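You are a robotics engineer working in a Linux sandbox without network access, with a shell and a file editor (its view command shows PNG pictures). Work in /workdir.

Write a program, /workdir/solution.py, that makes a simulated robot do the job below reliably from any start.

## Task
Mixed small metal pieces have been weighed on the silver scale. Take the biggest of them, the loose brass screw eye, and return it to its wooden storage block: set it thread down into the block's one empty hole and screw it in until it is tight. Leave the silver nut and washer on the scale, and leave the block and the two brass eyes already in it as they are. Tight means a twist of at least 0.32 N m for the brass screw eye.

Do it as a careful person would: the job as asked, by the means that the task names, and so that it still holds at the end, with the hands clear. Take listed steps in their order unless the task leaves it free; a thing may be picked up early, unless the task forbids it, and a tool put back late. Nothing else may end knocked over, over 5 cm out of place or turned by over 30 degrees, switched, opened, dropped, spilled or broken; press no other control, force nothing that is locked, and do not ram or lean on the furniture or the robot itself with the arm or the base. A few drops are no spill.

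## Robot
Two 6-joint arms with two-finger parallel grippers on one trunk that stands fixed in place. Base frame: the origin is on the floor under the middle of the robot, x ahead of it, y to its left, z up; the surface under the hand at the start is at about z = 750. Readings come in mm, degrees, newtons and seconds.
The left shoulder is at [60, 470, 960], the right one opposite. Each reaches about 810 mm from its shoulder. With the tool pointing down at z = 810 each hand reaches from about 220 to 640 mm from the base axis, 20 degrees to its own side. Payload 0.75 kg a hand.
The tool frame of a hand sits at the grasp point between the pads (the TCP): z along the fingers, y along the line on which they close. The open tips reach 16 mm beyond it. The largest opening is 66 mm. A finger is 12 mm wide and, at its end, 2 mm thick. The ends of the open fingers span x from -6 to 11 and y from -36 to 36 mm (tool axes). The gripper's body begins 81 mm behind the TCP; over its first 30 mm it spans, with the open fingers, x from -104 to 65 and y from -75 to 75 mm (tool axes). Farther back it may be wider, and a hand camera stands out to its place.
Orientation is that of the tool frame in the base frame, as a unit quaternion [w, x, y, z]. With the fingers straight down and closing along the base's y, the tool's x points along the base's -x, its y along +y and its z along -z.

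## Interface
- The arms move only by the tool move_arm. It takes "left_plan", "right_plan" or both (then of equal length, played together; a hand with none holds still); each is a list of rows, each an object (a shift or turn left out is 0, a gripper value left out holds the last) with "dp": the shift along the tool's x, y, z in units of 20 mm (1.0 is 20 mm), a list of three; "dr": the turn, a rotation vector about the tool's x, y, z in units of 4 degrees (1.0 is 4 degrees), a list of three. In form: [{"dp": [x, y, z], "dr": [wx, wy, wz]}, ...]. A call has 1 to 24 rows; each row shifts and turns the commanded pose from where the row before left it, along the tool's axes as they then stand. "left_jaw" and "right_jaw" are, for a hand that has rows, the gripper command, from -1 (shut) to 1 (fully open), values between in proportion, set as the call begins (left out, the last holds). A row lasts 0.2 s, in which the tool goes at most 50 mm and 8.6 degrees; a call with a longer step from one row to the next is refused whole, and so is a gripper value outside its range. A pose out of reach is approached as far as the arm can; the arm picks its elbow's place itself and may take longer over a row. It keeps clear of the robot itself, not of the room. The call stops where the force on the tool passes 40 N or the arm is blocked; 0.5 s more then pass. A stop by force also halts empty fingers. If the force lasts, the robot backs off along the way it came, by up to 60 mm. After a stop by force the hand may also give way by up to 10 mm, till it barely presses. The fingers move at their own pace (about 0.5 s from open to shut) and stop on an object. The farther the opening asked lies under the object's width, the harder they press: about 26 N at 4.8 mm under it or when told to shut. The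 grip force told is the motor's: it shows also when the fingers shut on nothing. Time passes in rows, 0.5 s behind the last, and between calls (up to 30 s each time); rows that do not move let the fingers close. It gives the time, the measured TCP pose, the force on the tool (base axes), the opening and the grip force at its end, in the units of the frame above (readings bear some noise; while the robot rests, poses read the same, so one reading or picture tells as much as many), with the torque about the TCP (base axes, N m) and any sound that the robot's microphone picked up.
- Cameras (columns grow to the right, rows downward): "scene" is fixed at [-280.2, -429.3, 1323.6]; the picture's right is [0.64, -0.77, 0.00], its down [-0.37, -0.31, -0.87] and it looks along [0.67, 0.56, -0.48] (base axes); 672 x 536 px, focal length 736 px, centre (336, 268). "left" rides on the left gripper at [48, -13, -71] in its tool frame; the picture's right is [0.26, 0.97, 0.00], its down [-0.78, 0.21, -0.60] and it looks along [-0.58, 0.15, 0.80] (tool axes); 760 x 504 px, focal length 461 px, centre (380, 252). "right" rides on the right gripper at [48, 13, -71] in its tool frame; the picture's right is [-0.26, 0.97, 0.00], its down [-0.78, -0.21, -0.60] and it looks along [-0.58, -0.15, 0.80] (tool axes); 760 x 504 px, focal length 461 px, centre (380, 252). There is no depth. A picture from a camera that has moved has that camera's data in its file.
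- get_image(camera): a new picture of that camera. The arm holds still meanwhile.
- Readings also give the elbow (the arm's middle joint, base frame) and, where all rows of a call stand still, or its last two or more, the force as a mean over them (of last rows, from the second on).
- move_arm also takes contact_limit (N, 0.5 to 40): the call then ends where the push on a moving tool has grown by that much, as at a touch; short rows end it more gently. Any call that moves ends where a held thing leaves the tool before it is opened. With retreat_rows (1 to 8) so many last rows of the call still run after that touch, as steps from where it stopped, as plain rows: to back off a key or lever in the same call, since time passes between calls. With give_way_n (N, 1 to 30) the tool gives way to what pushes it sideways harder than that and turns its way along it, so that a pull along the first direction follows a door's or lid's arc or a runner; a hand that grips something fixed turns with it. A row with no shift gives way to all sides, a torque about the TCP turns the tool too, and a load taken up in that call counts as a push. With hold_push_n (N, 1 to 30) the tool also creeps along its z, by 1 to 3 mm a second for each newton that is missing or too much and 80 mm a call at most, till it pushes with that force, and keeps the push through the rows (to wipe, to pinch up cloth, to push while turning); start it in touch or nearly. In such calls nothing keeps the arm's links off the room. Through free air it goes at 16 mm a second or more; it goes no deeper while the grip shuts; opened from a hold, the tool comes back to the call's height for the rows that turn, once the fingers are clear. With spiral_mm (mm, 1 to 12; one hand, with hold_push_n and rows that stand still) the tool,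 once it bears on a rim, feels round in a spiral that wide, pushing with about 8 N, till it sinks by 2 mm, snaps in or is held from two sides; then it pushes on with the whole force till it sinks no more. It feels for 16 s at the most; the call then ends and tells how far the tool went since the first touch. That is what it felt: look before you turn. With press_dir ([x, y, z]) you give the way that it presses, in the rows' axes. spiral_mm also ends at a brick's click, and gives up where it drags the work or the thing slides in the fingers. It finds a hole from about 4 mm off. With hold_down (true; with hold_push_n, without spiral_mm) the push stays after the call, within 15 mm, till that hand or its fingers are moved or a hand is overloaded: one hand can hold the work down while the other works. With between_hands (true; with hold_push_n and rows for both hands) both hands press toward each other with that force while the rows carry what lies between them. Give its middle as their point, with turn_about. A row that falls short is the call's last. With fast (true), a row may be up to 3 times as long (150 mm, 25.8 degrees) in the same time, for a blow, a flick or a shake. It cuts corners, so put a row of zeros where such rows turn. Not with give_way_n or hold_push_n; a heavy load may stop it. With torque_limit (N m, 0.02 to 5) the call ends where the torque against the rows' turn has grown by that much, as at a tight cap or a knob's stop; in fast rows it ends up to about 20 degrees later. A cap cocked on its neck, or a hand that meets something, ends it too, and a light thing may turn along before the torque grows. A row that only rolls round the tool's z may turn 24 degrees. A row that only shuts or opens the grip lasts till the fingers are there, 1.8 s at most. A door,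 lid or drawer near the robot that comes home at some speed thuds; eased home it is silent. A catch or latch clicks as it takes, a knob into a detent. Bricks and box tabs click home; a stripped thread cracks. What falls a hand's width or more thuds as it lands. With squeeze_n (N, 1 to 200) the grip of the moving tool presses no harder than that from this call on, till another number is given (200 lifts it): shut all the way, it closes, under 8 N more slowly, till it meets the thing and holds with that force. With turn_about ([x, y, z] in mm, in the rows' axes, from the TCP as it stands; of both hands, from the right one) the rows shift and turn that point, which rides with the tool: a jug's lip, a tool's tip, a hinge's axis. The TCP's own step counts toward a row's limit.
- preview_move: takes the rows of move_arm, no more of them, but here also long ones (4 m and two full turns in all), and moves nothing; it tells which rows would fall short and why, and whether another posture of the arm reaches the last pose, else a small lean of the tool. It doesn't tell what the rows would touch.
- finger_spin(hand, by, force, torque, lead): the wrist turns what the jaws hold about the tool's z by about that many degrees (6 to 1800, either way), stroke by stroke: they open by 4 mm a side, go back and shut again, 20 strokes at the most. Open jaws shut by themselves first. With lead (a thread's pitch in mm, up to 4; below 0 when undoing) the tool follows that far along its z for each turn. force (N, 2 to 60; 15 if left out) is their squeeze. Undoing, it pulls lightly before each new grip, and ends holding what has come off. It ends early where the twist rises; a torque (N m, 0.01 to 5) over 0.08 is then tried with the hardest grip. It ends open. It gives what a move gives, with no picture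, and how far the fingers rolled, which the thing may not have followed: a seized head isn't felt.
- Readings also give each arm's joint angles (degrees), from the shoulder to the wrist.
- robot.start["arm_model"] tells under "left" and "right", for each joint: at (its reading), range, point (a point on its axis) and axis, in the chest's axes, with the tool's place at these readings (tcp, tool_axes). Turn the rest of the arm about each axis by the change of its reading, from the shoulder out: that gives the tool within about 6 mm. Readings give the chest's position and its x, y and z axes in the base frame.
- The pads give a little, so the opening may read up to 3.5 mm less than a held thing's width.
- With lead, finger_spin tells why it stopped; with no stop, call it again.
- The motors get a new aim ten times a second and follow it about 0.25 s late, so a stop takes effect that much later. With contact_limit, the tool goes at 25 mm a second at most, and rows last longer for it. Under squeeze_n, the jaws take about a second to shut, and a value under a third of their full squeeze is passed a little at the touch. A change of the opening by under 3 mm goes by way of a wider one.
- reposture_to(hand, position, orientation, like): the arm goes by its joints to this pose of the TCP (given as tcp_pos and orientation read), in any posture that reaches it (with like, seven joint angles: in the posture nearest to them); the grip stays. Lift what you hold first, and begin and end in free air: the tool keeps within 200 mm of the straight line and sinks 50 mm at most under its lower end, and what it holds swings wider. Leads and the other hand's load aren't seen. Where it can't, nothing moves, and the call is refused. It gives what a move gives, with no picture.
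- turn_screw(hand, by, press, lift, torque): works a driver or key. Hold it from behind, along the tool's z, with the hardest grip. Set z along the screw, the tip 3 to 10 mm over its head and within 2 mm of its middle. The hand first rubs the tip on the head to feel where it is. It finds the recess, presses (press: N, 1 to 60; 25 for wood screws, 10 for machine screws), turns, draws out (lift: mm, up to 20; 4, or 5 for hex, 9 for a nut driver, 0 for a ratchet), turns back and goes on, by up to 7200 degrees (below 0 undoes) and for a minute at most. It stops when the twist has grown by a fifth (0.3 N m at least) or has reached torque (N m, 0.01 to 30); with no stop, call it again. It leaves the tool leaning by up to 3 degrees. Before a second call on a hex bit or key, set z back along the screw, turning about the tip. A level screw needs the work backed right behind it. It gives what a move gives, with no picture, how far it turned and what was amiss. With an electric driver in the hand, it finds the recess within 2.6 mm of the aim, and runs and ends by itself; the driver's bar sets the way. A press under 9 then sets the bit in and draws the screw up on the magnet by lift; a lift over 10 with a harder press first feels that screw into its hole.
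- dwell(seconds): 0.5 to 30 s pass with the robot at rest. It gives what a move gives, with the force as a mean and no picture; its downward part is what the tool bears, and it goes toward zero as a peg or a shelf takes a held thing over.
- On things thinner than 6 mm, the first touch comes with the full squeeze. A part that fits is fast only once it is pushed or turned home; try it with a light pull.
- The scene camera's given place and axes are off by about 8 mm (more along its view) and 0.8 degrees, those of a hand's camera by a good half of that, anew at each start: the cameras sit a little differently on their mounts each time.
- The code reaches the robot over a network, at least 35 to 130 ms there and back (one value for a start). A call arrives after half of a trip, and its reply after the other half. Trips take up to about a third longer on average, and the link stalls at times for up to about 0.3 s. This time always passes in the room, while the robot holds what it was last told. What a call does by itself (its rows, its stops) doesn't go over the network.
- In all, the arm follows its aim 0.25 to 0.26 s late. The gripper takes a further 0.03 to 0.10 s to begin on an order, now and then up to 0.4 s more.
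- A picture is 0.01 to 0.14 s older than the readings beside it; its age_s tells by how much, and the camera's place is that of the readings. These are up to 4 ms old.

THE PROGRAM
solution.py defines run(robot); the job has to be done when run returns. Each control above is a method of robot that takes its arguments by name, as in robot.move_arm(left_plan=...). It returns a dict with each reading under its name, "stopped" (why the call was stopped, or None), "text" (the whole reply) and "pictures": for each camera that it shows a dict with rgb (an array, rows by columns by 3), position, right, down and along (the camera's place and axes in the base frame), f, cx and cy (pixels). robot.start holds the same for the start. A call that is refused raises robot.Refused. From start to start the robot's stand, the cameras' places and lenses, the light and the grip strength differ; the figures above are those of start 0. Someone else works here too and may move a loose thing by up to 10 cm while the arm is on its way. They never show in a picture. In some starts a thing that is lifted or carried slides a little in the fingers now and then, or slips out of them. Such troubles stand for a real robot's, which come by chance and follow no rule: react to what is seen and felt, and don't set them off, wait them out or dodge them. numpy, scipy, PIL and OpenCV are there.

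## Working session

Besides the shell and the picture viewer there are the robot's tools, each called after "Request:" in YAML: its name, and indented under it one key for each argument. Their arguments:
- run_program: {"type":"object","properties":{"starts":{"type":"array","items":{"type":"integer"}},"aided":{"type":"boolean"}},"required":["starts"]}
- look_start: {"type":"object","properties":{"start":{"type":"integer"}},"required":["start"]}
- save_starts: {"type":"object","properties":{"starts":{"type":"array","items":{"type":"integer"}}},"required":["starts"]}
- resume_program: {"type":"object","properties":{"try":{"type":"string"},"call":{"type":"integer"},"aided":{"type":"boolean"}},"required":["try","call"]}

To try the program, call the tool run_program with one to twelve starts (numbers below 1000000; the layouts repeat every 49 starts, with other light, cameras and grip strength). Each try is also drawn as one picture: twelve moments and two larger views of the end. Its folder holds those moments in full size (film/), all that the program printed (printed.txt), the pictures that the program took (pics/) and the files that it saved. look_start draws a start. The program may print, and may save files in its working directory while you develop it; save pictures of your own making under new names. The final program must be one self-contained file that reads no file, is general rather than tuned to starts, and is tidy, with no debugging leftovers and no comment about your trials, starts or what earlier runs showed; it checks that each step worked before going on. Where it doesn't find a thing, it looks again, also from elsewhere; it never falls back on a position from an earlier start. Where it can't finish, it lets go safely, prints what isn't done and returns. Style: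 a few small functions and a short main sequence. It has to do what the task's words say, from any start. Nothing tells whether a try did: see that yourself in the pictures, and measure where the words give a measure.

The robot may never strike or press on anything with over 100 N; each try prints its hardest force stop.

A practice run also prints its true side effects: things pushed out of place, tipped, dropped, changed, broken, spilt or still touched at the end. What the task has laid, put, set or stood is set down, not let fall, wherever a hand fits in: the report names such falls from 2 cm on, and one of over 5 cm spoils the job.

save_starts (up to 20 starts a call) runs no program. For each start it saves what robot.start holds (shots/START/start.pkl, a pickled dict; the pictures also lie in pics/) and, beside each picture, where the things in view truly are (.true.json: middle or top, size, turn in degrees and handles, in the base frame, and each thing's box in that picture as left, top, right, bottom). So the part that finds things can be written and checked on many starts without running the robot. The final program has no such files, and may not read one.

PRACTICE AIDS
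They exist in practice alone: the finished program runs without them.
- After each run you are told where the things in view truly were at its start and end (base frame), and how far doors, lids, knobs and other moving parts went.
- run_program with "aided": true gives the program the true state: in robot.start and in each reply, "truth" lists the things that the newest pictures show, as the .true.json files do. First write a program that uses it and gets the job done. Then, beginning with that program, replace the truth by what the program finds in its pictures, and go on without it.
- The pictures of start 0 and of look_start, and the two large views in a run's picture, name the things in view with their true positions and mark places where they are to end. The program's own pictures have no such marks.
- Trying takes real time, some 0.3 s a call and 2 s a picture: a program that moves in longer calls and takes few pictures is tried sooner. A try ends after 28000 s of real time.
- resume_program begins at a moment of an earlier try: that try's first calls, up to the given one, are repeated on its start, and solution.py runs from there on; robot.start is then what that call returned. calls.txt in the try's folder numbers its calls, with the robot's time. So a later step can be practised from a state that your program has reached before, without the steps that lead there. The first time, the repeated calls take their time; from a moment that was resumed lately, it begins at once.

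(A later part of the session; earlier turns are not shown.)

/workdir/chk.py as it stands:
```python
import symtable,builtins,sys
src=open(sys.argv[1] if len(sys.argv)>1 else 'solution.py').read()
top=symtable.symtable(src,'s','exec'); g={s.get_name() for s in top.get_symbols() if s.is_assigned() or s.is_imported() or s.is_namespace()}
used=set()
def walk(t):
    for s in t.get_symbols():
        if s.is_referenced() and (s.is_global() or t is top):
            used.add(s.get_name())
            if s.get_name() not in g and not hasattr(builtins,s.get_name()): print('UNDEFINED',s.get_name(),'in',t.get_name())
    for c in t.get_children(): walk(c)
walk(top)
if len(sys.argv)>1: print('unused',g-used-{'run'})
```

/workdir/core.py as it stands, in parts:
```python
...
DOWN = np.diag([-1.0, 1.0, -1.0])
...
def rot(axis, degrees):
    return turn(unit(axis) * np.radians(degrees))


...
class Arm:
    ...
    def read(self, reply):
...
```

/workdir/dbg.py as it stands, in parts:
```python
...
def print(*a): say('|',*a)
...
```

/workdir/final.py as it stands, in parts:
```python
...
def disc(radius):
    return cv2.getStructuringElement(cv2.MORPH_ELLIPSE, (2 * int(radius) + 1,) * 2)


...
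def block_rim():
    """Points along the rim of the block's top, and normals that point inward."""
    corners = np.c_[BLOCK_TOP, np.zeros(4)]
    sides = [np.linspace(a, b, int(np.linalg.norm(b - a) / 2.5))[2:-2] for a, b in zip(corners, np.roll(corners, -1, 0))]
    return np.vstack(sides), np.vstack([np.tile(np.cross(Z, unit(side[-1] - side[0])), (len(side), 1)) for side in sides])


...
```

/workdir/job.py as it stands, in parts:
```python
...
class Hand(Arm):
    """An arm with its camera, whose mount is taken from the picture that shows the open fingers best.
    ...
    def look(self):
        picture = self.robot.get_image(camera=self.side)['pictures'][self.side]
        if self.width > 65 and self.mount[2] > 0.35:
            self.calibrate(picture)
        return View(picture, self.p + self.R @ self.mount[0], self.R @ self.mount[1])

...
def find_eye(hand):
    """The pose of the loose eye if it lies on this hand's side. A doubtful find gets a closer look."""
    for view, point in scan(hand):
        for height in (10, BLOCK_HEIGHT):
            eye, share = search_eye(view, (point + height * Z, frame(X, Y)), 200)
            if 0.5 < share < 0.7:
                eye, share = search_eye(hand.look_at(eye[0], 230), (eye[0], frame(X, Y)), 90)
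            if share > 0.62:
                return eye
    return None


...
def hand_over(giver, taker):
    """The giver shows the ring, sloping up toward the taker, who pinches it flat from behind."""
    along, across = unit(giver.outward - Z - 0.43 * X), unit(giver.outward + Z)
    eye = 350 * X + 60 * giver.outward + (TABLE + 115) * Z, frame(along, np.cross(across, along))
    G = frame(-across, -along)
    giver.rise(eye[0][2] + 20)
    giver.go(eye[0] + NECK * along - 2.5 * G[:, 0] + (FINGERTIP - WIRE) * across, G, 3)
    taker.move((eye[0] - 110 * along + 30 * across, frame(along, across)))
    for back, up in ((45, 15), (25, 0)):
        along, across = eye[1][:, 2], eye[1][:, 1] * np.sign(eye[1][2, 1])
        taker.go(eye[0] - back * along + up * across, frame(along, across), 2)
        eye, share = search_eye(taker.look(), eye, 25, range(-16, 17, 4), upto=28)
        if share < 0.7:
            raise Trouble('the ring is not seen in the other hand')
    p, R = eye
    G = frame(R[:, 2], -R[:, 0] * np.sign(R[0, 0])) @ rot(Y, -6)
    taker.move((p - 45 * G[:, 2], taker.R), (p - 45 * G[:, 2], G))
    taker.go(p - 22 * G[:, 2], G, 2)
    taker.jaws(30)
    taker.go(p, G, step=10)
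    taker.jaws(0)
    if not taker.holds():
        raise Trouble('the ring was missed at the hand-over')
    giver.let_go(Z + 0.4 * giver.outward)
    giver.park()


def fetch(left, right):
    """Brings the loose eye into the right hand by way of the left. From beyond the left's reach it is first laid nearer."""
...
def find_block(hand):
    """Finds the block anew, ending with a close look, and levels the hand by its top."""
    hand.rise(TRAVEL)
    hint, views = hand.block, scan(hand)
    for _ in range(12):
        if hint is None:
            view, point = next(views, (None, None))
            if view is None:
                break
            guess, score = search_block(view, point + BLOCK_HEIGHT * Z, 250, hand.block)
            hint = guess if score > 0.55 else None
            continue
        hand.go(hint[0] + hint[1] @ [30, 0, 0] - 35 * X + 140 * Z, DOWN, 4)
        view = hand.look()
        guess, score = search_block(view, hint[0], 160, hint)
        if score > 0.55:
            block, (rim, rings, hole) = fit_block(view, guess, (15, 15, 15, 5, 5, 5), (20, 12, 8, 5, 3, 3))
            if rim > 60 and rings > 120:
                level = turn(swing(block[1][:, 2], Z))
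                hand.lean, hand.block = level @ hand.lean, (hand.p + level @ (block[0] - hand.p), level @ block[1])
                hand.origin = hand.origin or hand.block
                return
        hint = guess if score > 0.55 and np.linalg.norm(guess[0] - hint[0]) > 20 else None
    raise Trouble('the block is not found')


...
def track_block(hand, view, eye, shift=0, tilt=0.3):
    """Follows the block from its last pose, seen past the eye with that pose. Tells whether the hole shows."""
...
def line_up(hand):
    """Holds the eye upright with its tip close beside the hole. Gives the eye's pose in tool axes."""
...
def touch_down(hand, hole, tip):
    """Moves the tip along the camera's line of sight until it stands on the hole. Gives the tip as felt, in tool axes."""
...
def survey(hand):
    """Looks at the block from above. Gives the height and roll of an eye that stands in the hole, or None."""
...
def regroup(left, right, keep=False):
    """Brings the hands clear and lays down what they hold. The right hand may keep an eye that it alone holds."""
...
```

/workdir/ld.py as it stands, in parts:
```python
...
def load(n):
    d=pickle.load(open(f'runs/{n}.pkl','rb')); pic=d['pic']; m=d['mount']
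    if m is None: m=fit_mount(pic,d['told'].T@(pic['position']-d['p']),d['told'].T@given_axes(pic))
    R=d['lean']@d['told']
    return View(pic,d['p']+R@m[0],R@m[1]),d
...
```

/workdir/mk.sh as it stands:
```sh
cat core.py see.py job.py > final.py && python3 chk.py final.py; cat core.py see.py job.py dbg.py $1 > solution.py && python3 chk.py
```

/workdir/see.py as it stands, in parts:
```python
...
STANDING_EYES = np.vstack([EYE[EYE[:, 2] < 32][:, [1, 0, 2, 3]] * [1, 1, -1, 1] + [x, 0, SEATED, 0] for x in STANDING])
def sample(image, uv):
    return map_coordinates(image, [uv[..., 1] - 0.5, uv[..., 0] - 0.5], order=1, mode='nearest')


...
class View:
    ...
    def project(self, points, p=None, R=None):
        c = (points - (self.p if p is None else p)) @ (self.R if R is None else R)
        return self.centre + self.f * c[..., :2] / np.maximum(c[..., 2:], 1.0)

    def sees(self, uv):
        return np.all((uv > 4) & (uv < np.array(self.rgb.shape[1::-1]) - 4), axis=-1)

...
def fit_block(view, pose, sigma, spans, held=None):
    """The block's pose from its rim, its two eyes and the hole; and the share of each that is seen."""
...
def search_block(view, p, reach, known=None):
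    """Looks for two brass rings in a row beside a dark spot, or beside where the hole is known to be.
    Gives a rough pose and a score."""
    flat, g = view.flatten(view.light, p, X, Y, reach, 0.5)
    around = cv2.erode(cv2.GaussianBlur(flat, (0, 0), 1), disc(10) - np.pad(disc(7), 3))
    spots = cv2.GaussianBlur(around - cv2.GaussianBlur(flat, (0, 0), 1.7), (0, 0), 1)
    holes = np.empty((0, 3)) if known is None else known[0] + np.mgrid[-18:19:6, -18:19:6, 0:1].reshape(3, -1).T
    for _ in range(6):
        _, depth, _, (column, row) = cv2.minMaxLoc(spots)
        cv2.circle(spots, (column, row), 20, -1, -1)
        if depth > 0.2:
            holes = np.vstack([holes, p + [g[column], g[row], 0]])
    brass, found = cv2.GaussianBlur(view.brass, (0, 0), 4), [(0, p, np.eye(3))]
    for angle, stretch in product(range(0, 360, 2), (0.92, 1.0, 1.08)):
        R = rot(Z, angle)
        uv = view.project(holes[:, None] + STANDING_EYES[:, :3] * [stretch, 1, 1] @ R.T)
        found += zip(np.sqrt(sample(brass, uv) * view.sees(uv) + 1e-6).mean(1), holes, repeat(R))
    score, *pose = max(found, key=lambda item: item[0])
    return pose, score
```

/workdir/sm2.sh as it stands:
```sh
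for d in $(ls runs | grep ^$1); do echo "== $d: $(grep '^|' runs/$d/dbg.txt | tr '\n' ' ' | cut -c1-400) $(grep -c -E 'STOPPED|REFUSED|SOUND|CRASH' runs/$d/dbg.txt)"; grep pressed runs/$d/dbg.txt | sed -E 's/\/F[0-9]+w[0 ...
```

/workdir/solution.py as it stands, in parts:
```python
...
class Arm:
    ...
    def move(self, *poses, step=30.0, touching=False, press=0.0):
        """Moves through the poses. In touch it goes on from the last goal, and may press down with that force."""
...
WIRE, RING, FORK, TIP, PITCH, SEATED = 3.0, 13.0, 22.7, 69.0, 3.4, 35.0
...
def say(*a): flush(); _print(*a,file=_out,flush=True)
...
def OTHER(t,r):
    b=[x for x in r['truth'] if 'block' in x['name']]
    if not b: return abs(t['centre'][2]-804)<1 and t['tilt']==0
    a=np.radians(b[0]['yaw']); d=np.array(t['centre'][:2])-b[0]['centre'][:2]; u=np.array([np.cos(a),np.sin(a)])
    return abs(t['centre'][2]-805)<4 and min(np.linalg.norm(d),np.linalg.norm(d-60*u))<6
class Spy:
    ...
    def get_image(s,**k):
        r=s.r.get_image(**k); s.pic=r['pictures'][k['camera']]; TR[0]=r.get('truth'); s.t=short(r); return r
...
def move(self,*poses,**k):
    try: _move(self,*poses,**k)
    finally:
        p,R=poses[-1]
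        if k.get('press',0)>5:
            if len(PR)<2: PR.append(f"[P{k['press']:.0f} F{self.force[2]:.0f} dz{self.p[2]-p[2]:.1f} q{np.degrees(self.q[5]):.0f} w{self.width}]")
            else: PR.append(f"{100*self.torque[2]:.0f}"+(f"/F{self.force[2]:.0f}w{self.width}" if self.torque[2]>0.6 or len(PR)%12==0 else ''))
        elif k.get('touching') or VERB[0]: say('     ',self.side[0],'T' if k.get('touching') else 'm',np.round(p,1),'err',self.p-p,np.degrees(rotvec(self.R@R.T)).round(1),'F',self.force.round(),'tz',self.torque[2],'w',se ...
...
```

View /workdir/v/m.png

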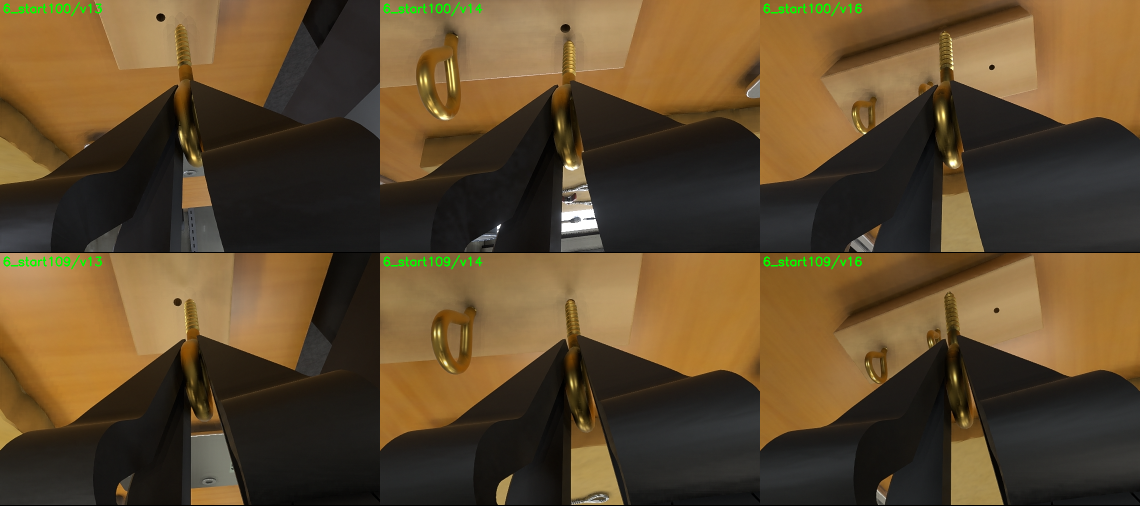

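```bash
cd /workdir && cat > t6.py <<'E'
import re,glob,sys
import numpy as np
rows=[]
for f in sorted(sum([glob.glob(f'runs/{p}_*/dbg.txt') for p in sys.argv[1:]],[])):
    t=open(f).read()
    for k,part in enumerate(t.split('>> start_thread')[1:]):
        m=re.search(r'search_held_eye.*z\[([^\]]*)\]',part); z=np.array(m.group(1).split(),float); tilt=np.degrees(np.arctan2(-z[1],-z[2]))
        T=[]
        for l in part.split('\n'):
            if l.startswith('v') and T: break
            if ' T [' in l: T.append([np.array(x.split(),float) for x in re.findall(r'\[([^\]]*)\]',l)])
        if len(T)<3 or len(T)>14: continue
        rise=T[-2][0][2]+T[-2][1][2]-T[-3][0][2]-T[-3][1][2]+.85
        rows.append((tilt,f"{f[6:8]}/{f[14:-8]}.{k} t{tilt:.0f} e{T[-2][1][:2].round().astype(int)} dz{rise:.0f}"+(' FAIL' if 'did not take' in part.split('>> ')[0] else '')))
print('; '.join(r[1] for r in sorted(rows)))
E
python3 t6.py 031 033 034 036
python3 - <<'E'
s=open('/workdir/see.py').read()
old=s[s.index("    holes = np.empty((0, 3)) if known"):s.index("    score, *pose = max(found")]
new='''    shifts = np.mgrid[-18:19:6, -18:19:6, 0:1].reshape(3, -1).T
    holes = [(known[0] + shift, 0.1 + 0.006 * np.linalg.norm(shift)) for shift in shifts] if known else [(p, 1)]
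    for _ in range(6):
        _, depth, _, (column, row) = cv2.minMaxLoc(spots)
        cv2.circle(spots, (column, row), 20, -1, -1)
        if depth > 0.2:
            holes.append((p + [g[column], g[row], 0], 0))
    holes, doubts = (np.array(part) for part in zip(*holes))
    brass, found = cv2.GaussianBlur(view.brass, (0, 0), 4), []
    for angle, stretch in product(range(0, 360, 2), (0.92, 1.0, 1.08)):
        R = rot(Z, angle)
        uv = view.project(holes[:, None] + STANDING_EYES[:, :3] * [stretch, 1, 1] @ R.T)
        found += zip(np.sqrt(sample(brass, uv) * view.sees(uv) + 1e-6).mean(1) - doubts, holes, repeat(R))
'''
open('/workdir/see.py','w').write(s.replace(old,new))
E
cat > t2.py <<'E'
exec(open('ld.py').read())
import re
from multiprocessing import Pool
def job(n):
    v,d=load(n)
    if d['block'] is None: return
    g,s=search_block(v,d['block'][0],160,d['block'])
    b,c=fit_block(v,g,(15,15,15,5,5,5),(20,12,8,5,3,3))
    return f"{n[1:3]}/{n[9:]} w{d['width']:.0f} s{s:.2f} off{np.linalg.norm((g[0]-b[0])[:2]):.0f} {[int(x) for x in c]}" if s<.7 or c[1]<150 or c[0]<90 else '.'
ns=[]
for f in sorted(sum([glob.glob(f'runs/{p}_*/dbg.txt') for p in sys.argv[1:]],[])):
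    ns+=[f[5:-7]+m for m in re.findall(r'^(v\d+) .*\n +search_block.*\n +fit_block',open(f).read(),re.M)]
print(' '.join(x for x in Pool(8).map(job,ns) if x))
E
OMP_NUM_THREADS=1 python3 t2.py 033 036
```

```text
34/52.0 t6 e[0 0] dz-1; 31/24.0 t7 e[0 2] dz0; 33/38.0 t7 e[0 0] dz-1; 36/103.0 t7 e[0 0] dz-1; 36/109.0 t7 e[0 1] dz-1 FAIL; 31/19.0 t8 e[0 1] dz0; 33/36.0 t8 e[-1  1] dz-1; 33/40.0 t8 e[1 0] dz0; 36/108.0 t8 e[0 1] dz-0; 31/17.2 t9 e[2 2] dz-6; 31/20.0 t9 e[0 1] dz-1; 33/31.0 t9 e[0 2] dz1; 33/33.0 t9 e[2 0] dz0; 33/37.0 t9 e[ 2 -1] dz-0; 33/39.0 t9 e[-2  0] dz-1; 34/55.0 t9 e[ 1 -1] dz-3; 36/111.0 t9 e[0 3] dz1; 31/16.0 t9 e[2 2] dz1; 31/18.0 t9 e[1 1] dz0; 33/30.0 t9 e[2 0] dz1; 34/58.0 t9 e[-1  2] dz1; 36/102.0 t9 e[ 1 -1] dz-1; 36/110.0 t9 e[ 0 -2] dz-2; 36/105.0 t10 e[1 0] dz0; 34/49.0 t10 e[2 0] dz1; 31/21.0 t10 e[ 0 -1] dz-2; 33/34.0 t10 e[2 3] dz2; 36/101.0 t10 e[ 2 -1] dz-1; 33/32.0 t11 e[0 3] dz1; 31/22.0 t12 e[0 1] dz1; 31/25.0 t14 e[-1 -2] dz-2; 36/109.1 t14 e[2 1] dz-3 FAIL; 33/35.0 t15 e[5 0] dz2; 36/100.1 t15 e[3 4] dz5; 31/23.0 t16 e[-1  1] dz-1; 36/104.0 t17 e[ 1 -2] dz-5; 36/107.0 t17 e[-2  5] dz3; 33/29.0 t18 e[ 1 -1] dz-2 FAIL; 33/29.1 t18 e[0 0] dz-4 FAIL; 33/29.2 t18 e[ 4 -2] dz-1; 36/100.0 t19 e[-1  7] dz6 FAIL; 36/109.2 t24 e[1 6] dz4
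. . . . . . . . 33/30/v35 w66 s0.60 off4 [121, 173, 12] . . . . . . . . . . . . . . . . . . . 33/37/v40 w66 s0.57 off0 [117, 132, 17] . . . . . . . . . . . . . . . . . 36/102/v35 w66 s0.66 off3 [133, 204, 12] . . . . . . . 36/106/v10 w66 s0.57 off1 [129, 132, 24] 36/106/v18 w66 s0.61 off0 [128, 135, 24] . . 36/107/v37 w66 s0.68 off1 [151, 188, 16] . . 36/108/v36 w66 s0.68 off3 [162, 183, 13] . . 36/109/v16 w5 s0.81 off11 [31, 42, 20] . . . . . . . .
```

```bash
cd /workdir && cat > t7.py <<'E'
exec(open('ld.py').read())
vo,d=load('036_start106/v10'); vc,dc=load('036_start100/v16')
def mask(v,held):
    m=cv2.morphologyEx(((v.yellow<.35)&(v.light<4.4)).astype('u1'),cv2.MORPH_OPEN,disc(5)); m[:80]=0
    n,l,st,_=cv2.connectedComponentsWithStats(m); m=np.isin(l,[i for i in range(1,n) if st[i,4]>5000]).astype('u1')
    if held: m[40:400,355:400]=1
    return 1-cv2.dilate(m,disc(7))
M=[mask(vo,0),mask(vc,1)]; mp,mR,_=d['mount']; rim=block_rim()[0]; rng=np.random.default_rng(0)
P=rng.uniform(-1,1,(30,4))*[10,10,5,8]; res=[]
for a,b,h,yaw in product(range(0,71,10),range(-45,1,8),(140,160),(0,15,30)):
    sc=[]
    for dx,dy,dz,da in P:
        B=rot(Z,-90+da); p=np.array([b+dx,-a+dy,h+dz]); R=DOWN@rot(Z,yaw-0)
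        row=[]
        for m in M:
            for pts in (STANDING_EYES[:len(STANDING_EYES)//2,:3],STANDING_EYES[len(STANDING_EYES)//2:,:3],rim,np.zeros((1,3))):
                uv=vo.project(pts@B.T,p+R@mp,R@mR); row.append((sample(m,uv)*vo.sees(uv)).mean())
        sc.append(row)
    sc=np.array(sc); lo=np.percentile(sc,10,axis=0)
    res.append((lo[[0,1,3,4,5,7]].min()+lo[[2,6]].mean(),(a,b,h,yaw),lo))
res.sort(key=lambda r:-r[0])
for r in res[:6]+[r for r in res if r[1][2]==140][:5]+[r for r in res if r[1][2]==140 and r[1][3]==0][:3]+[r for r in res if r[1]==(30,-37,140,0)]: print(r[1],r[2])
E
python3 t7.py
```

```text
(20, -5, 160, 0) [1.   1.   0.57 1.   1.   1.   0.51 1.  ]
(20, -13, 160, 0) [1.   0.78 0.69 1.   1.   1.   0.63 1.  ]
(20, -5, 140, 0) [1.   0.84 0.61 1.   1.   1.   0.55 1.  ]
(20, -21, 160, 0) [1.   0.61 0.79 1.   0.76 1.   0.73 1.  ]
(20, -13, 140, 0) [1.   0.65 0.74 1.   0.8  1.   0.68 1.  ]
(30, -5, 140, 0) [1.   0.76 0.58 1.   0.71 1.   0.52 1.  ]
(20, -5, 140, 0) [1.   0.84 0.61 1.   1.   1.   0.55 1.  ]
(20, -13, 140, 0) [1.   0.65 0.74 1.   0.8  1.   0.68 1.  ]
(30, -5, 140, 0) [1.   0.76 0.58 1.   0.71 1.   0.52 1.  ]
(20, -21, 140, 0) [1.   0.48 0.8  1.   0.62 1.   0.67 1.  ]
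(30, -13, 140, 0) [1.   0.59 0.69 1.   0.43 1.   0.64 1.  ]
(20, -5, 140, 0) [1.   0.84 0.61 1.   1.   1.   0.55 1.  ]
(20, -13, 140, 0) [1.   0.65 0.74 1.   0.8  1.   0.68 1.  ]
(30, -5, 140, 0) [1.   0.76 0.58 1.   0.71 1.   0.52 1.  ]
(30, -37, 140, 0) [1.   0.   0.83 1.   0.   0.56 0.62 1.  ]
```

```bash
cd /workdir && python3 - <<'E'
j=open('job.py').read()
j=j.replace("hint[1] @ [30, 0, 0] - 35 * X + 140 * Z","hint[1] @ [20, 0, 0] - 15 * X + 155 * Z")
j=j.replace("""        if score > 0.55:
            block, (rim""","""        if score > 0.45:
            block, (rim""")
open('job.py','w').write(j)
E
cat > exp20.py <<'E'
import inspect as _i
def truth_eye(hand):
    t=hand.robot.get_image(camera='right')['truth']; r=dict(truth=t)
    b=[x for x in t if 'block' in x['name']][0]; e=[x for x in t if 'brass' in x['name'] and not OTHER(x,r)][0]
    return b,e
def trial(hand,var):
    held=line_up(hand); hole=hand.block[0]
    tip,R=touch_down(hand,hole,held[0]+TIP*held[1][:,2])
    b,e=truth_eye(hand); out=f"{var} in-hand {np.degrees(np.arccos(held[1][2,2])):.0f} z{e['centre'][2]:.0f} t{e['tilt']}"
    def poses(angles, lift):
        return [(hole - rot(-Z, a) @ R @ tip + (lift - PITCH * a / 360) * Z, rot(-Z, a) @ R) for a in angles]
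    f=lambda v: ','.join(f'{x:.0f}' for x in v)
    if var=='A':
        hand.move(*poses(range(0,91,15),-2.5),touching=True); out+=' '+f(hand.p-poses([90],0)[0][0])
    else:
        aside=np.zeros(3)
        for p,Rk in poses(range(0,91,15),0):
            hand.move((p-aside-2.5*Z,Rk),touching=True); out+=' '+f(hand.p-p)
            aside=np.clip(aside+0.5*(hand.p-p),[-3,-3,0],3)
    (p,halfway),=poses([90],0); places=[]
    for pull in ([0,0,0],[3,5,6]):
        before=hand.p; hand.move((p+pull,halfway),step=3,touching=True)
        eye=hand.p+hand.R@held[0],hand.R@held[1]
        track_block(hand,hand.look(),eye,len(places)*(hand.p-before),1.0); places.append(hand.block[0]-hand.p)
    d=np.linalg.norm(places[1]-places[0]); b,e=truth_eye(hand)
    say('|',out,f"d{d:.1f} bt{b['tilt']}",'TOOK' if d<3.5 else 'MISS')
    hand.move(*poses([90],0),step=3,touching=True)
    hand.move(*poses(range(90,-61,-15),1),touching=True); hand.block=hole,hand.block[1]
def run(robot):
    robot=Spy(robot); L,A=Hand(robot,'left'),Hand(robot,'right')
    try:
        regroup(L,A); survey(A); fetch(L,A)
        for var in 'ABBAABBA':
            find_block(A)
            try: trial(A,var)
            except Trouble as t: say('|',var,t)
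    except Exception as t: say('|',repr(t))
E
sh mk.sh exp20.py; sed -i 's/@ rot(Y, -6)/@ rot(Y, -14)/' solution.py
```

```text
unused set()
```

Request:
run_program:
  starts: [100,106,109,107,29]
  aided: true

```text
start 100: the program ran to its end; ended at 300 s after 163 calls; force stops 0; side effects: block eye is still touched; picture: runs/038_start100/film.png
truly, at the start (base frame, mm): test block middle [310.0, -180.0, 772.0], turned -90.0 degrees; brass screw eye middle [310.0, -240.0, 804.0], turned -90.0 degrees; brass screw eye middle [310.0, -180.0, 804.0], turned -90.0 degrees; parts scale tare button middle [244.0, 105.0, 769.0], slid to -0.0 (shut 0.0, open 2.0); brass screw eye middle [330.0, 141.0, 771.0], turned -95.0 degrees; parts scale middle [330.0, 160.0, 759.0], turned -90.0 degrees; washer middle [290.0, 215.0, 769.0], turned -90.0 degrees; nut middle [390.0, 200.0, 772.0], turned -90.0 degrees
truly, at the end (base frame, mm): test block middle [306.0, -182.0, 772.0], turned -93.0 degrees; brass screw eye middle [303.0, -134.0, 873.0], turned 12.0 degrees; brass screw eye middle [306.0, -182.0, 804.0], turned -93.0 degrees; brass screw eye middle [303.0, -242.0, 804.0], turned -93.0 degrees; washer middle [290.0, 215.0, 769.0], turned -90.0 degrees; nut middle [390.0, 200.0, 772.0], turned -90.0 degrees; parts scale middle [330.0, 160.0, 759.0], turned -90.0 degrees; parts scale tare button middle [244.0, 105.0, 769.0], slid to -0.0 (shut 0.0, open 2.0); clamp tray middle [512.0, 360.0, 766.0], turned -90.0 degrees; eye tray middle [512.0, 515.0, 766.0], turned -90.0 degrees; spring clamp middle [647.0, -10.0, 796.0], turned 60.0 degrees; foam pad middle [685.0, -42.0, 770.0]; clamp lever middle [709.0, -132.0, 796.0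], turned to -0.0 degrees (shut 0.0, open 27.0)
truly, parts that move: parts scale tare button slides from 0 (shut) to 2 (open) mm: -0 at the start, -0 to -0 on the way, -0 at the end; clamp lever turns from 0 (shut) to 27 (open) degrees: -0 at the start, -0 to -0 on the way, -0 at the end; clamp lever turns from 0 (shut) to 27 (open) degrees: -0 at the start, -0 to -0 on the way, -0 at the end; clamp lever turns from 0 (shut) to 27 (open) degrees: -0 at the start, -0 to -0 on the way, -0 at the end

start 106: the program ran to its end; ended at 329 s after 184 calls; force stops 0; side effects: block eye is still touched; picture: runs/038_start106/film.png
truly, at the start (base frame, mm): test block middle [310.0, -180.0, 772.0], turned -90.0 degrees; brass screw eye middle [310.0, -240.0, 804.0], turned -90.0 degrees; brass screw eye middle [310.0, -180.0, 804.0], turned -90.0 degrees; parts scale tare button middle [244.0, 105.0, 769.0], slid to -0.0 (shut 0.0, open 2.0); brass screw eye middle [330.0, 141.0, 771.0], turned -95.0 degrees; parts scale middle [330.0, 160.0, 759.0], turned -90.0 degrees; washer middle [290.0, 215.0, 769.0], turned -90.0 degrees; nut middle [390.0, 200.0, 772.0], turned -90.0 degrees
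truly, at the end (base frame, mm): test block middle [313.0, -177.0, 772.0], turned -91.0 degrees; brass screw eye middle [321.0, -130.0, 860.0], turned 7.0 degrees; brass screw eye middle [313.0, -177.0, 804.0], turned -91.0 degrees; brass screw eye middle [312.0, -237.0, 804.0], turned -91.0 degrees; washer middle [290.0, 215.0, 769.0], turned -90.0 degrees; nut middle [390.0, 200.0, 772.0], turned -90.0 degrees; parts scale middle [330.0, 160.0, 759.0], turned -90.0 degrees; parts scale tare button middle [244.0, 105.0, 769.0], slid to -0.0 (shut 0.0, open 2.0); clamp tray middle [512.0, 360.0, 766.0], turned -90.0 degrees; foam pad middle [685.0, -42.0, 770.0]
truly, parts that move: parts scale tare button slides from 0 (shut) to 2 (open) mm: -0 at the start, -0 to -0 on the way, -0 at the end; clamp lever turns from 0 (shut) to 27 (open) degrees: -0 at the start, -0 to -0 on the way, -0 at the end; clamp lever turns from 0 (shut) to 27 (open) degrees: -0 at the start, -0 to -0 on the way, -0 at the end; clamp lever turns from 0 (shut) to 27 (open) degrees: -0 at the start, -0 to -0 on the way, -0 at the end; capture button slides from 0 (shut) to 2 (open) mm: -0 at the start, -0 to -0 on the way, -0 at the end; clamp lever turns from 0 (shut) to 27 (open) degrees: -0 at the start, -0 to -0 on the way, -0 at the end

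start 109: the program ran to its end; ended at 498 s after 309 calls; force stops 0; side effects: test block was pushed out of place; block eye is still touched; picture: runs/038_start109/film.png
truly, at the start (base frame, mm): test block middle [310.0, -180.0, 772.0], turned -90.0 degrees; brass screw eye middle [310.0, -240.0, 804.0], turned -90.0 degrees; brass screw eye middle [310.0, -180.0, 804.0], turned -90.0 degrees; brass screw eye middle [330.0, 141.0, 771.0], turned -95.0 degrees; parts scale tare button middle [244.0, 105.0, 769.0], slid to -0.0 (shut 0.0, open 2.0); parts scale middle [330.0, 160.0, 759.0], turned -90.0 degrees; nut middle [390.0, 200.0, 772.0], turned -90.0 degrees; washer middle [290.0, 215.0, 769.0], turned -90.0 degrees; spring clamp middle [647.0, -10.0, 796.0], turned 60.0 degrees; clamp lever middle [662.0, -17.0, 796.0], turned to -0.0 degrees (shut 0.0, open 27.0); screw eye middle [646.0, -117.0, 793.0], turned -75.0 degrees; foam pad middle [685.0, -42.0, 770.0]; clamp tray middle [512.0, 360.0, 766.0], turned -90.0 degrees; screw eye middle [725.0, -7.0, 793.0], turned -109.0 degrees
truly, at the end (base frame, mm): test block middle [349.0, -47.0, 773.0], turned 58.0 degrees; brass screw eye middle [317.0, -98.0, 839.0], turned 69.0 degrees; brass screw eye middle [349.0, -47.0, 804.0], turned 58.0 degrees; brass screw eye middle [381.0, 4.0, 804.0], turned 58.0 degrees; washer middle [290.0, 215.0, 769.0], turned -90.0 degrees; parts scale tare button middle [244.0, 105.0, 769.0], slid to -0.0 (shut 0.0, open 2.0); nut middle [390.0, 200.0, 772.0], turned -90.0 degrees; parts scale middle [330.0, 160.0, 759.0], turned -90.0 degrees; clamp tray middle [512.0, 360.0, 766.0], turned -90.0 degrees; screw eye middle [646.0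, -117.0, 793.0], turned -75.0 degrees; eye tray middle [512.0, 515.0, 766.0], turned -90.0 degrees; foam pad middle [685.0, -42.0, 770.0]; screw eye middle [725.0, -7.0, 793.0], turned -109.0 degrees
truly, parts that move: parts scale tare button slides from 0 (shut) to 2 (open) mm: -0 at the start, -0 to -0 on the way, -0 at the end; clamp lever turns from 0 (shut) to 27 (open) degrees: -0 at the start, -0 to -0 on the way, -0 at the end; clamp lever turns from 0 (shut) to 27 (open) degrees: -0 at the start, -0 to -0 on the way, -0 at the end; clamp lever turns from 0 (shut) to 27 (open) degrees: -0 at the start, -0 to -0 on the way, -0 at the end

start 107: the program ran to its end; ended at 271 s after 151 calls; force stops 0; side effects: block eye is still touched; picture: runs/038_start107/film.png
truly, at the start (base frame, mm): test block middle [310.0, -130.0, 772.0], turned -90.0 degrees; brass screw eye middle [310.0, -190.0, 804.0], turned -90.0 degrees; brass screw eye middle [330.0, 191.0, 771.0], turned -95.0 degrees; parts scale tare button middle [244.0, 155.0, 769.0], slid to -0.0 (shut 0.0, open 2.0); brass screw eye middle [310.0, -130.0, 804.0], turned -90.0 degrees; parts scale middle [330.0, 210.0, 759.0], turned -90.0 degrees; nut middle [390.0, 250.0, 772.0], turned -90.0 degrees; washer middle [290.0, 265.0, 769.0], turned -90.0 degrees; spring clamp middle [647.0, 41.0, 796.0], turned 60.0 degrees; clamp lever middle [662.0, 33.0, 796.0], turned to -0.0 degrees (shut 0.0, open 27.0); capture button middle [525.0, -570.0, 784.0], slid to -0.0 (shut 0.0, open 2.0); clamp tray middle [512.0, 410.0, 766.0], turned -90.0 degrees
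truly, at the end (base frame, mm): test block middle [312.0, -134.0, 772.0], turned -91.0 degrees; brass screw eye middle [304.0, -75.0, 871.0], turned 15.0 degrees; brass screw eye middle [312.0, -134.0, 804.0], turned -91.0 degrees; brass screw eye middle [311.0, -194.0, 804.0], turned -91.0 degrees; washer middle [290.0, 265.0, 769.0], turned -90.0 degrees; nut middle [390.0, 250.0, 772.0], turned -90.0 degrees; parts scale middle [330.0, 210.0, 759.0], turned -90.0 degrees; parts scale tare button middle [244.0, 155.0, 769.0], slid to -0.0 (shut 0.0, open 2.0); clamp tray middle [512.0, 410.0, 766.0], turned -90.0 degrees; foam pad middle [685.0, 8.0, 770.0]
truly, parts that move: parts scale tare button slides from 0 (shut) to 2 (open) mm: -0 at the start, -0 to -0 on the way, -0 at the end; clamp lever turns from 0 (shut) to 27 (open) degrees: -0 at the start, -0 to -0 on the way, -0 at the end; capture button slides from 0 (shut) to 2 (open) mm: -0 at the start, -0 to -0 on the way, -0 at the end; clamp lever turns from 0 (shut) to 27 (open) degrees: -0 at the start, -0 to -0 on the way, -0 at the end; clamp lever turns from 0 (shut) to 27 (open) degrees: -0 at the start, -0 to -0 on the way, -0 at the end

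start 29: the program ran to its end; ended at 422 s after 257 calls; force stops 0; side effects: block eye is still touched; picture: runs/038_start29/film.png
truly, at the start (base frame, mm): test block middle [310.0, -230.0, 772.0], turned -90.0 degrees; parts scale tare button middle [244.0, 55.0, 769.0], slid to -0.0 (shut 0.0, open 2.0); brass screw eye middle [330.0, 91.0, 771.0], turned -95.0 degrees; parts scale middle [330.0, 110.0, 759.0], turned -90.0 degrees; brass screw eye middle [310.0, -290.0, 804.0], turned -90.0 degrees; washer middle [290.0, 165.0, 769.0], turned -90.0 degrees; nut middle [390.0, 150.0, 772.0], turned -90.0 degrees; brass screw eye middle [310.0, -230.0, 804.0], turned -90.0 degrees
truly, at the end (base frame, mm): test block middle [347.0, -203.0, 772.0], turned -38.0 degrees; brass screw eye middle [428.0, -134.0, 893.0], turned -86.0 degrees; brass screw eye middle [395.0, -239.0, 804.0], turned -38.0 degrees; brass screw eye middle [347.0, -203.0, 804.0], turned -38.0 degrees; washer middle [290.0, 165.0, 769.0], turned -90.0 degrees; nut middle [390.0, 150.0, 772.0], turned -90.0 degrees; foam pad middle [685.0, -92.0, 770.0]; parts scale middle [330.0, 110.0, 759.0], turned -90.0 degrees; parts scale tare button middle [244.0, 55.0, 769.0], slid to -0.0 (shut 0.0, open 2.0)
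truly, parts that move: parts scale tare button slides from 0 (shut) to 2 (open) mm: -0 at the start, -0 to -0 on the way, -0 at the end; clamp lever turns from 0 (shut) to 27 (open) degrees: -0 at the start, -0 to -0 on the way, -0 at the end; clamp lever turns from 0 (shut) to 27 (open) degrees: -0 at the start, -0 to -0 on the way, -0 at the end; clamp lever turns from 0 (shut) to 27 (open) degrees: -0 at the start, -0 to -0 on the way, -0 at the end
```

```bash
cd /workdir && for d in runs/038_*; do echo $d; grep -A5 ">> hand_over" $d/dbg.txt | grep -E "search_eye|shut" | sed -E 's/ +/ /g; s/search_eye//; s/x\[[^]]*\]//' | tr '\n' ' '; echo; grep -E "^\||SOUND|STOP" $d/dbg.txt | cut -c1-150; done
```

```text
runs/038_start100
  ([[330.9 62.5 850.4] z[-29 71 -64] ], 0.98)   ([[329.2 63.7 850.8] z[-29 71 -64] ], 0.96)  shut r 5.4 [328. 63.8 853.7] [ 4.4 8.9 -1.4] 
| A in-hand 22 z838 t0 4,6,8 d0.4 bt0 TOOK
| B in-hand 25 z838 t0 0,2,0 -1,0,1 0,1,3 1,2,5 2,4,6 4,5,7 3,4,8 d0.6 bt1 TOOK
| B the block is not where it was seen
| A the block is not where it was seen
| A the block is not where it was seen
| B the block is not where it was seen
| B the block is not where it was seen
| A the tip is not seen beyond the fingers
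runs/038_start106
  ([[326.3 59.3 843.8] z[-17 76 -63] ], 0.95)   ([[318.6 64.6 844. ] z[-17 77 -61] ], 0.98)  shut r 5.6 [317.9 65.7 845.3] [-1.3 -0.5 0. ] 
| A in-hand 18 z838 t0 7,4,8 d0.5 bt0 TOOK
| B in-hand 23 z838 t0 2,-0,0 2,2,1 1,3,3 1,3,4 2,4,6 3,4,8 4,4,9 d0.7 bt0 TOOK
| B the block is not where it was seen
| A the tip does not settle over the hole
| A the block is not where it was seen
| B the block is not where it was seen
| B the block is not where it was seen
| A the block is not where it was seen
runs/038_start107
  ([[358. 65.8 866.3] z[-34 64 -69] ], 0.98)   ([[358.2 66.5 867.6] z[-32 64 -70] ], 0.94)  shut r 5.2 [358.9 67.2 867.8] [ 3.9 4.2 -1.8] 
| A in-hand 18 z838 t0 -3,5,2 d0.1 bt0 TOOK
| B in-hand 17 z838 t0 0,2,0 0,1,1 -0,1,2 -1,1,2 -1,1,2 -1,1,2 -1,1,2 d0.2 bt0 TOOK
| B the tip is not seen beyond the fingers
| A the tip is not seen beyond the fingers
| A the tip is not seen beyond the fingers
| B the tip is not seen beyond the fingers
| B the tip is not seen beyond the fingers
| A the tip is not seen beyond the fingers
runs/038_start109
  ([[332.9 55.3 853.8] z[-23 71 -67] ], 0.94)   ([[330.4 57.1 853.5] z[-24 71 -66] ], 1.00)  shut r 5.4 [330.6 58. 853.9] [ -9.2 -13.3 3.4] 
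| A in-hand 18 z838 t0 2,3,3 d0.4 bt0 TOOK
| B in-hand 20 z838 t0 1,2,0 -0,1,0 -1,2,0 -1,1,1 -0,2,2 -0,2,2 1,3,3 d0.9 bt1 TOOK
| B in-hand 18 z838 t0 1,1,0 0,2,0 0,1,1 0,1,1 1,1,2 1,2,2 2,2,3 d0.8 bt1 TOOK
| A in-hand 20 z838 t0 2,3,3 d0.7 bt0 TOOK
| A in-hand 20 z838 t0 1,4,3 d0.5 bt0 TOOK
| B in-hand 19 z838 t0 0,2,0 0,2,0 0,1,1 0,0,1 1,1,2 1,1,3 2,1,3 d1.1 bt0 TOOK
| B in-hand 24 z838 t0 1,1,0 -0,1,1 0,1,1 1,1,2 2,1,3 3,1,3 3,1,4 d0.5 bt1 TOOK
| A in-hand 25 z838 t6 5,2,5 d3.2 bt1 TOOK
runs/038_start29
  ([[363.9 62.1 870.6] z[-45 64 -62] ], 1.00)   ([[364.2 62.1 871.3] z[-44 64 -63] ], 0.99)  shut r 5.5 [363.4 62.7 870.7] [15.6 18.3 -0.1] 
| A in-hand 17 z838 t1 2,-2,-1 d1.5 bt2 TOOK
| B in-hand 18 z838 t0 2,1,0 2,1,-0 1,0,-1 1,-0,-1 -0,-0,-1 -1,-1,-1 -0,-1,-1 d1.0 bt1 TOOK
| B in-hand 23 z838 t0 2,0,0 1,0,-0 0,-1,-1 0,-2,-2 2,-1,-2 1,-1,-2 -0,1,-1 d1.0 bt1 TOOK
| A in-hand 23 z838 t0 3,-2,-1 d1.1 bt1 TOOK
| A in-hand 21 z838 t0 1,1,-1 d1.5 bt1 TOOK
| B in-hand 22 z840 t4 -0,1,-1 0,-1,-1 0,-2,-2 0,-2,-2 2,1,-3 1,0,-2 1,0,-2 d1.8 bt1 TOOK
| Trouble('the block is not found')
```

```bash
cd /workdir && for s in 100 107; do awk '/TOOK/{n++} n>=2' runs/038_start$s/dbg.txt | sed -E 's/ +/ /g; s/ tz .*//; s/\] \[[^]]*\] F/] F/; s/ m 0\.[0-9]+//' | cut -c1-130 | sed -n 2,13p; echo; done; grep -E "^v" runs/038_start109/dbg.txt | sed -E 's/ +/ /g; s/ m 0\.[0-9]+//' | awk 'NR>12' | awk '{print $1,$(NF-1),$NF}' | tr '\n' ';' | cut -c1-1800
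```

```text
 r T [ 291.7 -119.8 859.6] err [1.5 3.3 7.4] F [ 2. 10. 7.]
 r T [ 308.8 -120.6 862. ] err [ 0. 0.5 -1.6] F [-14. -12. 0.]
v22 r [ 283. -138. 944.] w 5.2 B[306,-182,772]y-93.0t0 E[269,-141,917]y-95.0t39
 search_block ([[ 314.1 -117.7 789.3] z[ 0 0 100] x[ -7 -100 0]], 0.93)
 fit_block ([[ 312. -118.1 794.5] z[ 0 0 100] x[ -4 -100 0]], (157, 277, 24))
v23 r [ 302. -111. 897.] w 5.2 B[306,-182,772]y-93.0t0 E[303,-126,870]y9.0t40
 search_held_eye ([[ 300.7 -109.4 893.1] z[ 15 -65 -75] x[ 21 -72 66]], 0.44)
 fit_block ([[ 310.3 -118.6 794.9] z[ 0 0 100] x[ -3 -100 0]], (48, 0, 0))
v24 r [ 304. -135. 877.] w 5.2 B[306,-182,772]y-93.0t0 E[313,-128,856]y9.0t3
 search_held_eye ([[ 302.3 -132.3 875.2] z[ 0 0 -100] x[ 27 -96 0]], 0.53)
 fit_block ([[ 311.4 -126.8 790.5] z[ 0 0 100] x[ -6 -100 0]], (13, 0, 0))
| B the block is not where it was seen

 r T [310.9 -64. 862.4] err [0.7 0. 2.4] F [ 9. 17. -4.]
 r T [306.4 -66.2 864.9] err [1. 1.3 1.6] F [-11. -14. -0.]
v20 r [293. -87. 950.] w 5.0 B[312,-134,772]y-91.0t0 E[285,-94,927]y-90.0t17
 search_block ([[309.2 -65.5 792.7] z[ 0 0 100] x[ 0 -100 0]], 0.97)
 fit_block ([[308.9 -65.4 793. ] z[ 0 0 100] x[ 2 -100 0]], (164, 305, 24))
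v21 r [299. -59. 897.] w 5.0 B[312,-134,772]y-91.0t0 E[305,-77,873]y14.0t15
 search_held_eye ([[298.7 -57.1 904.1] z[ 8 -38 -92] x[ 24 -89 39]], 0.26)
| B the tip is not seen beyond the fingers
v22 r [295. -83. 948.] w 5.0 B[312,-134,772]y-91.0t0 E[288,-90,924]y-90.0t14
 search_block ([[309.3 -65.7 793.1] z[ 0 0 100] x[ 0 -100 0]], 0.97)
 fit_block ([[309.1 -65.8 793.1] z[ 0 0 100] x[ 2 -100 0]], (166, 309, 24))
v23 r [300. -58. 897.] w 5.0 B[312,-134,772]y-91.0t0 E[305,-76,873]y15.0t14

v13 B[310,-180,772]y-90.0t0 E[303,-128,851]y11.0t0;v14 B[310,-178,773]y-90.0t0 E[310,-118,837]y-79.0t0;v15 B[310,-177,773]y-90.0t0 E[311,-117,838]y-80.0t1;v16 B[309,-178,772]y-90.0t0 E[287,-138,924]y-94.0t17;v17 B[309,-178,772]y-90.0t0 E[299,-116,871]y11.0t21;v18 B[309,-178,772]y-90.0t0 E[305,-123,848]y11.0t3;v19 B[309,-177,773]y-90.0t0 E[310,-117,838]y-78.0t0;v20 B[310,-175,773]y-91.0t1 E[312,-115,838]y-79.0t1;v21 B[309,-174,772]y-90.0t0 E[286,-136,923]y-93.0t18;v22 B[309,-174,772]y-90.0t0 E[298,-111,870]y11.0t19;v23 B[309,-174,772]y-90.0t0 E[304,-122,852]y11.0t1;v24 B[307,-175,773]y-89.0t0 E[306,-115,838]y-78.0t0;v25 B[307,-173,773]y-89.0t1 E[307,-113,838]y-79.0t1;v26 B[308,-172,772]y-90.0t0 E[286,-129,923]y-93.0t18;v27 B[308,-172,772]y-90.0t0 E[300,-108,872]y11.0t21;v28 B[308,-172,772]y-90.0t0 E[304,-117,847]y11.0t2;v29 B[308,-172,772]y-90.0t0 E[300,-120,850]y11.0t1;v30 B[308,-171,773]y-90.0t0 E[308,-111,837]y-78.0t0;v31 B[309,-170,773]y-90.0t0 E[309,-110,837]y-79.0t0;v32 B[309,-170,772]y-91.0t0 E[283,-129,921]y-93.0t20;v33 B[309,-170,772]y-91.0t0 E[300,-110,872]y11.0t20;v34 B[309,-170,772]y-91.0t0 E[305,-114,845]y11.0t2;v35 B[309,-170,772]y-91.0t0 E[302,-116,851]y11.0t2;v36 B[309,-168,773]y-90.0t0 E[310,-108,837]y-78.0t0;v37 B[311,-167,773]y-91.0t0 E[312,-107,837]y-79.0t0;v38 B[310,-167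,772]y-90.0t0 E[285,-128,923]y-94.0t19;v39 B[310,-167,772]y-90.0t0 E[300,-104,871]y11.0t19;v40 B[310,-167,772]y-90.0t0 E[307,-117,854]y11.0t0;v41 B[308,-165,774]y-90.0t1 E[309,-105,839]y-79.0t1;v42 B[309,-163,773]y-90.0t0 E[310,-103,837]y-79.0t0;v43 B[310,-164,772]y-90.0t0 E[287,-124,921]y-94.0t19;v44 B[310,-164,772]y-90.0t0 E[303,-106,867]y11.0t23;v45 B[310,-164,772]y-90.0t0 E[306,-108,854]y11.0t1;v46 B[310,-164,772]y-90.0t0 E[302,-113,852]y11.0t1;v47 B[308,-166,773]y-89.0t0 E[307,-1
```

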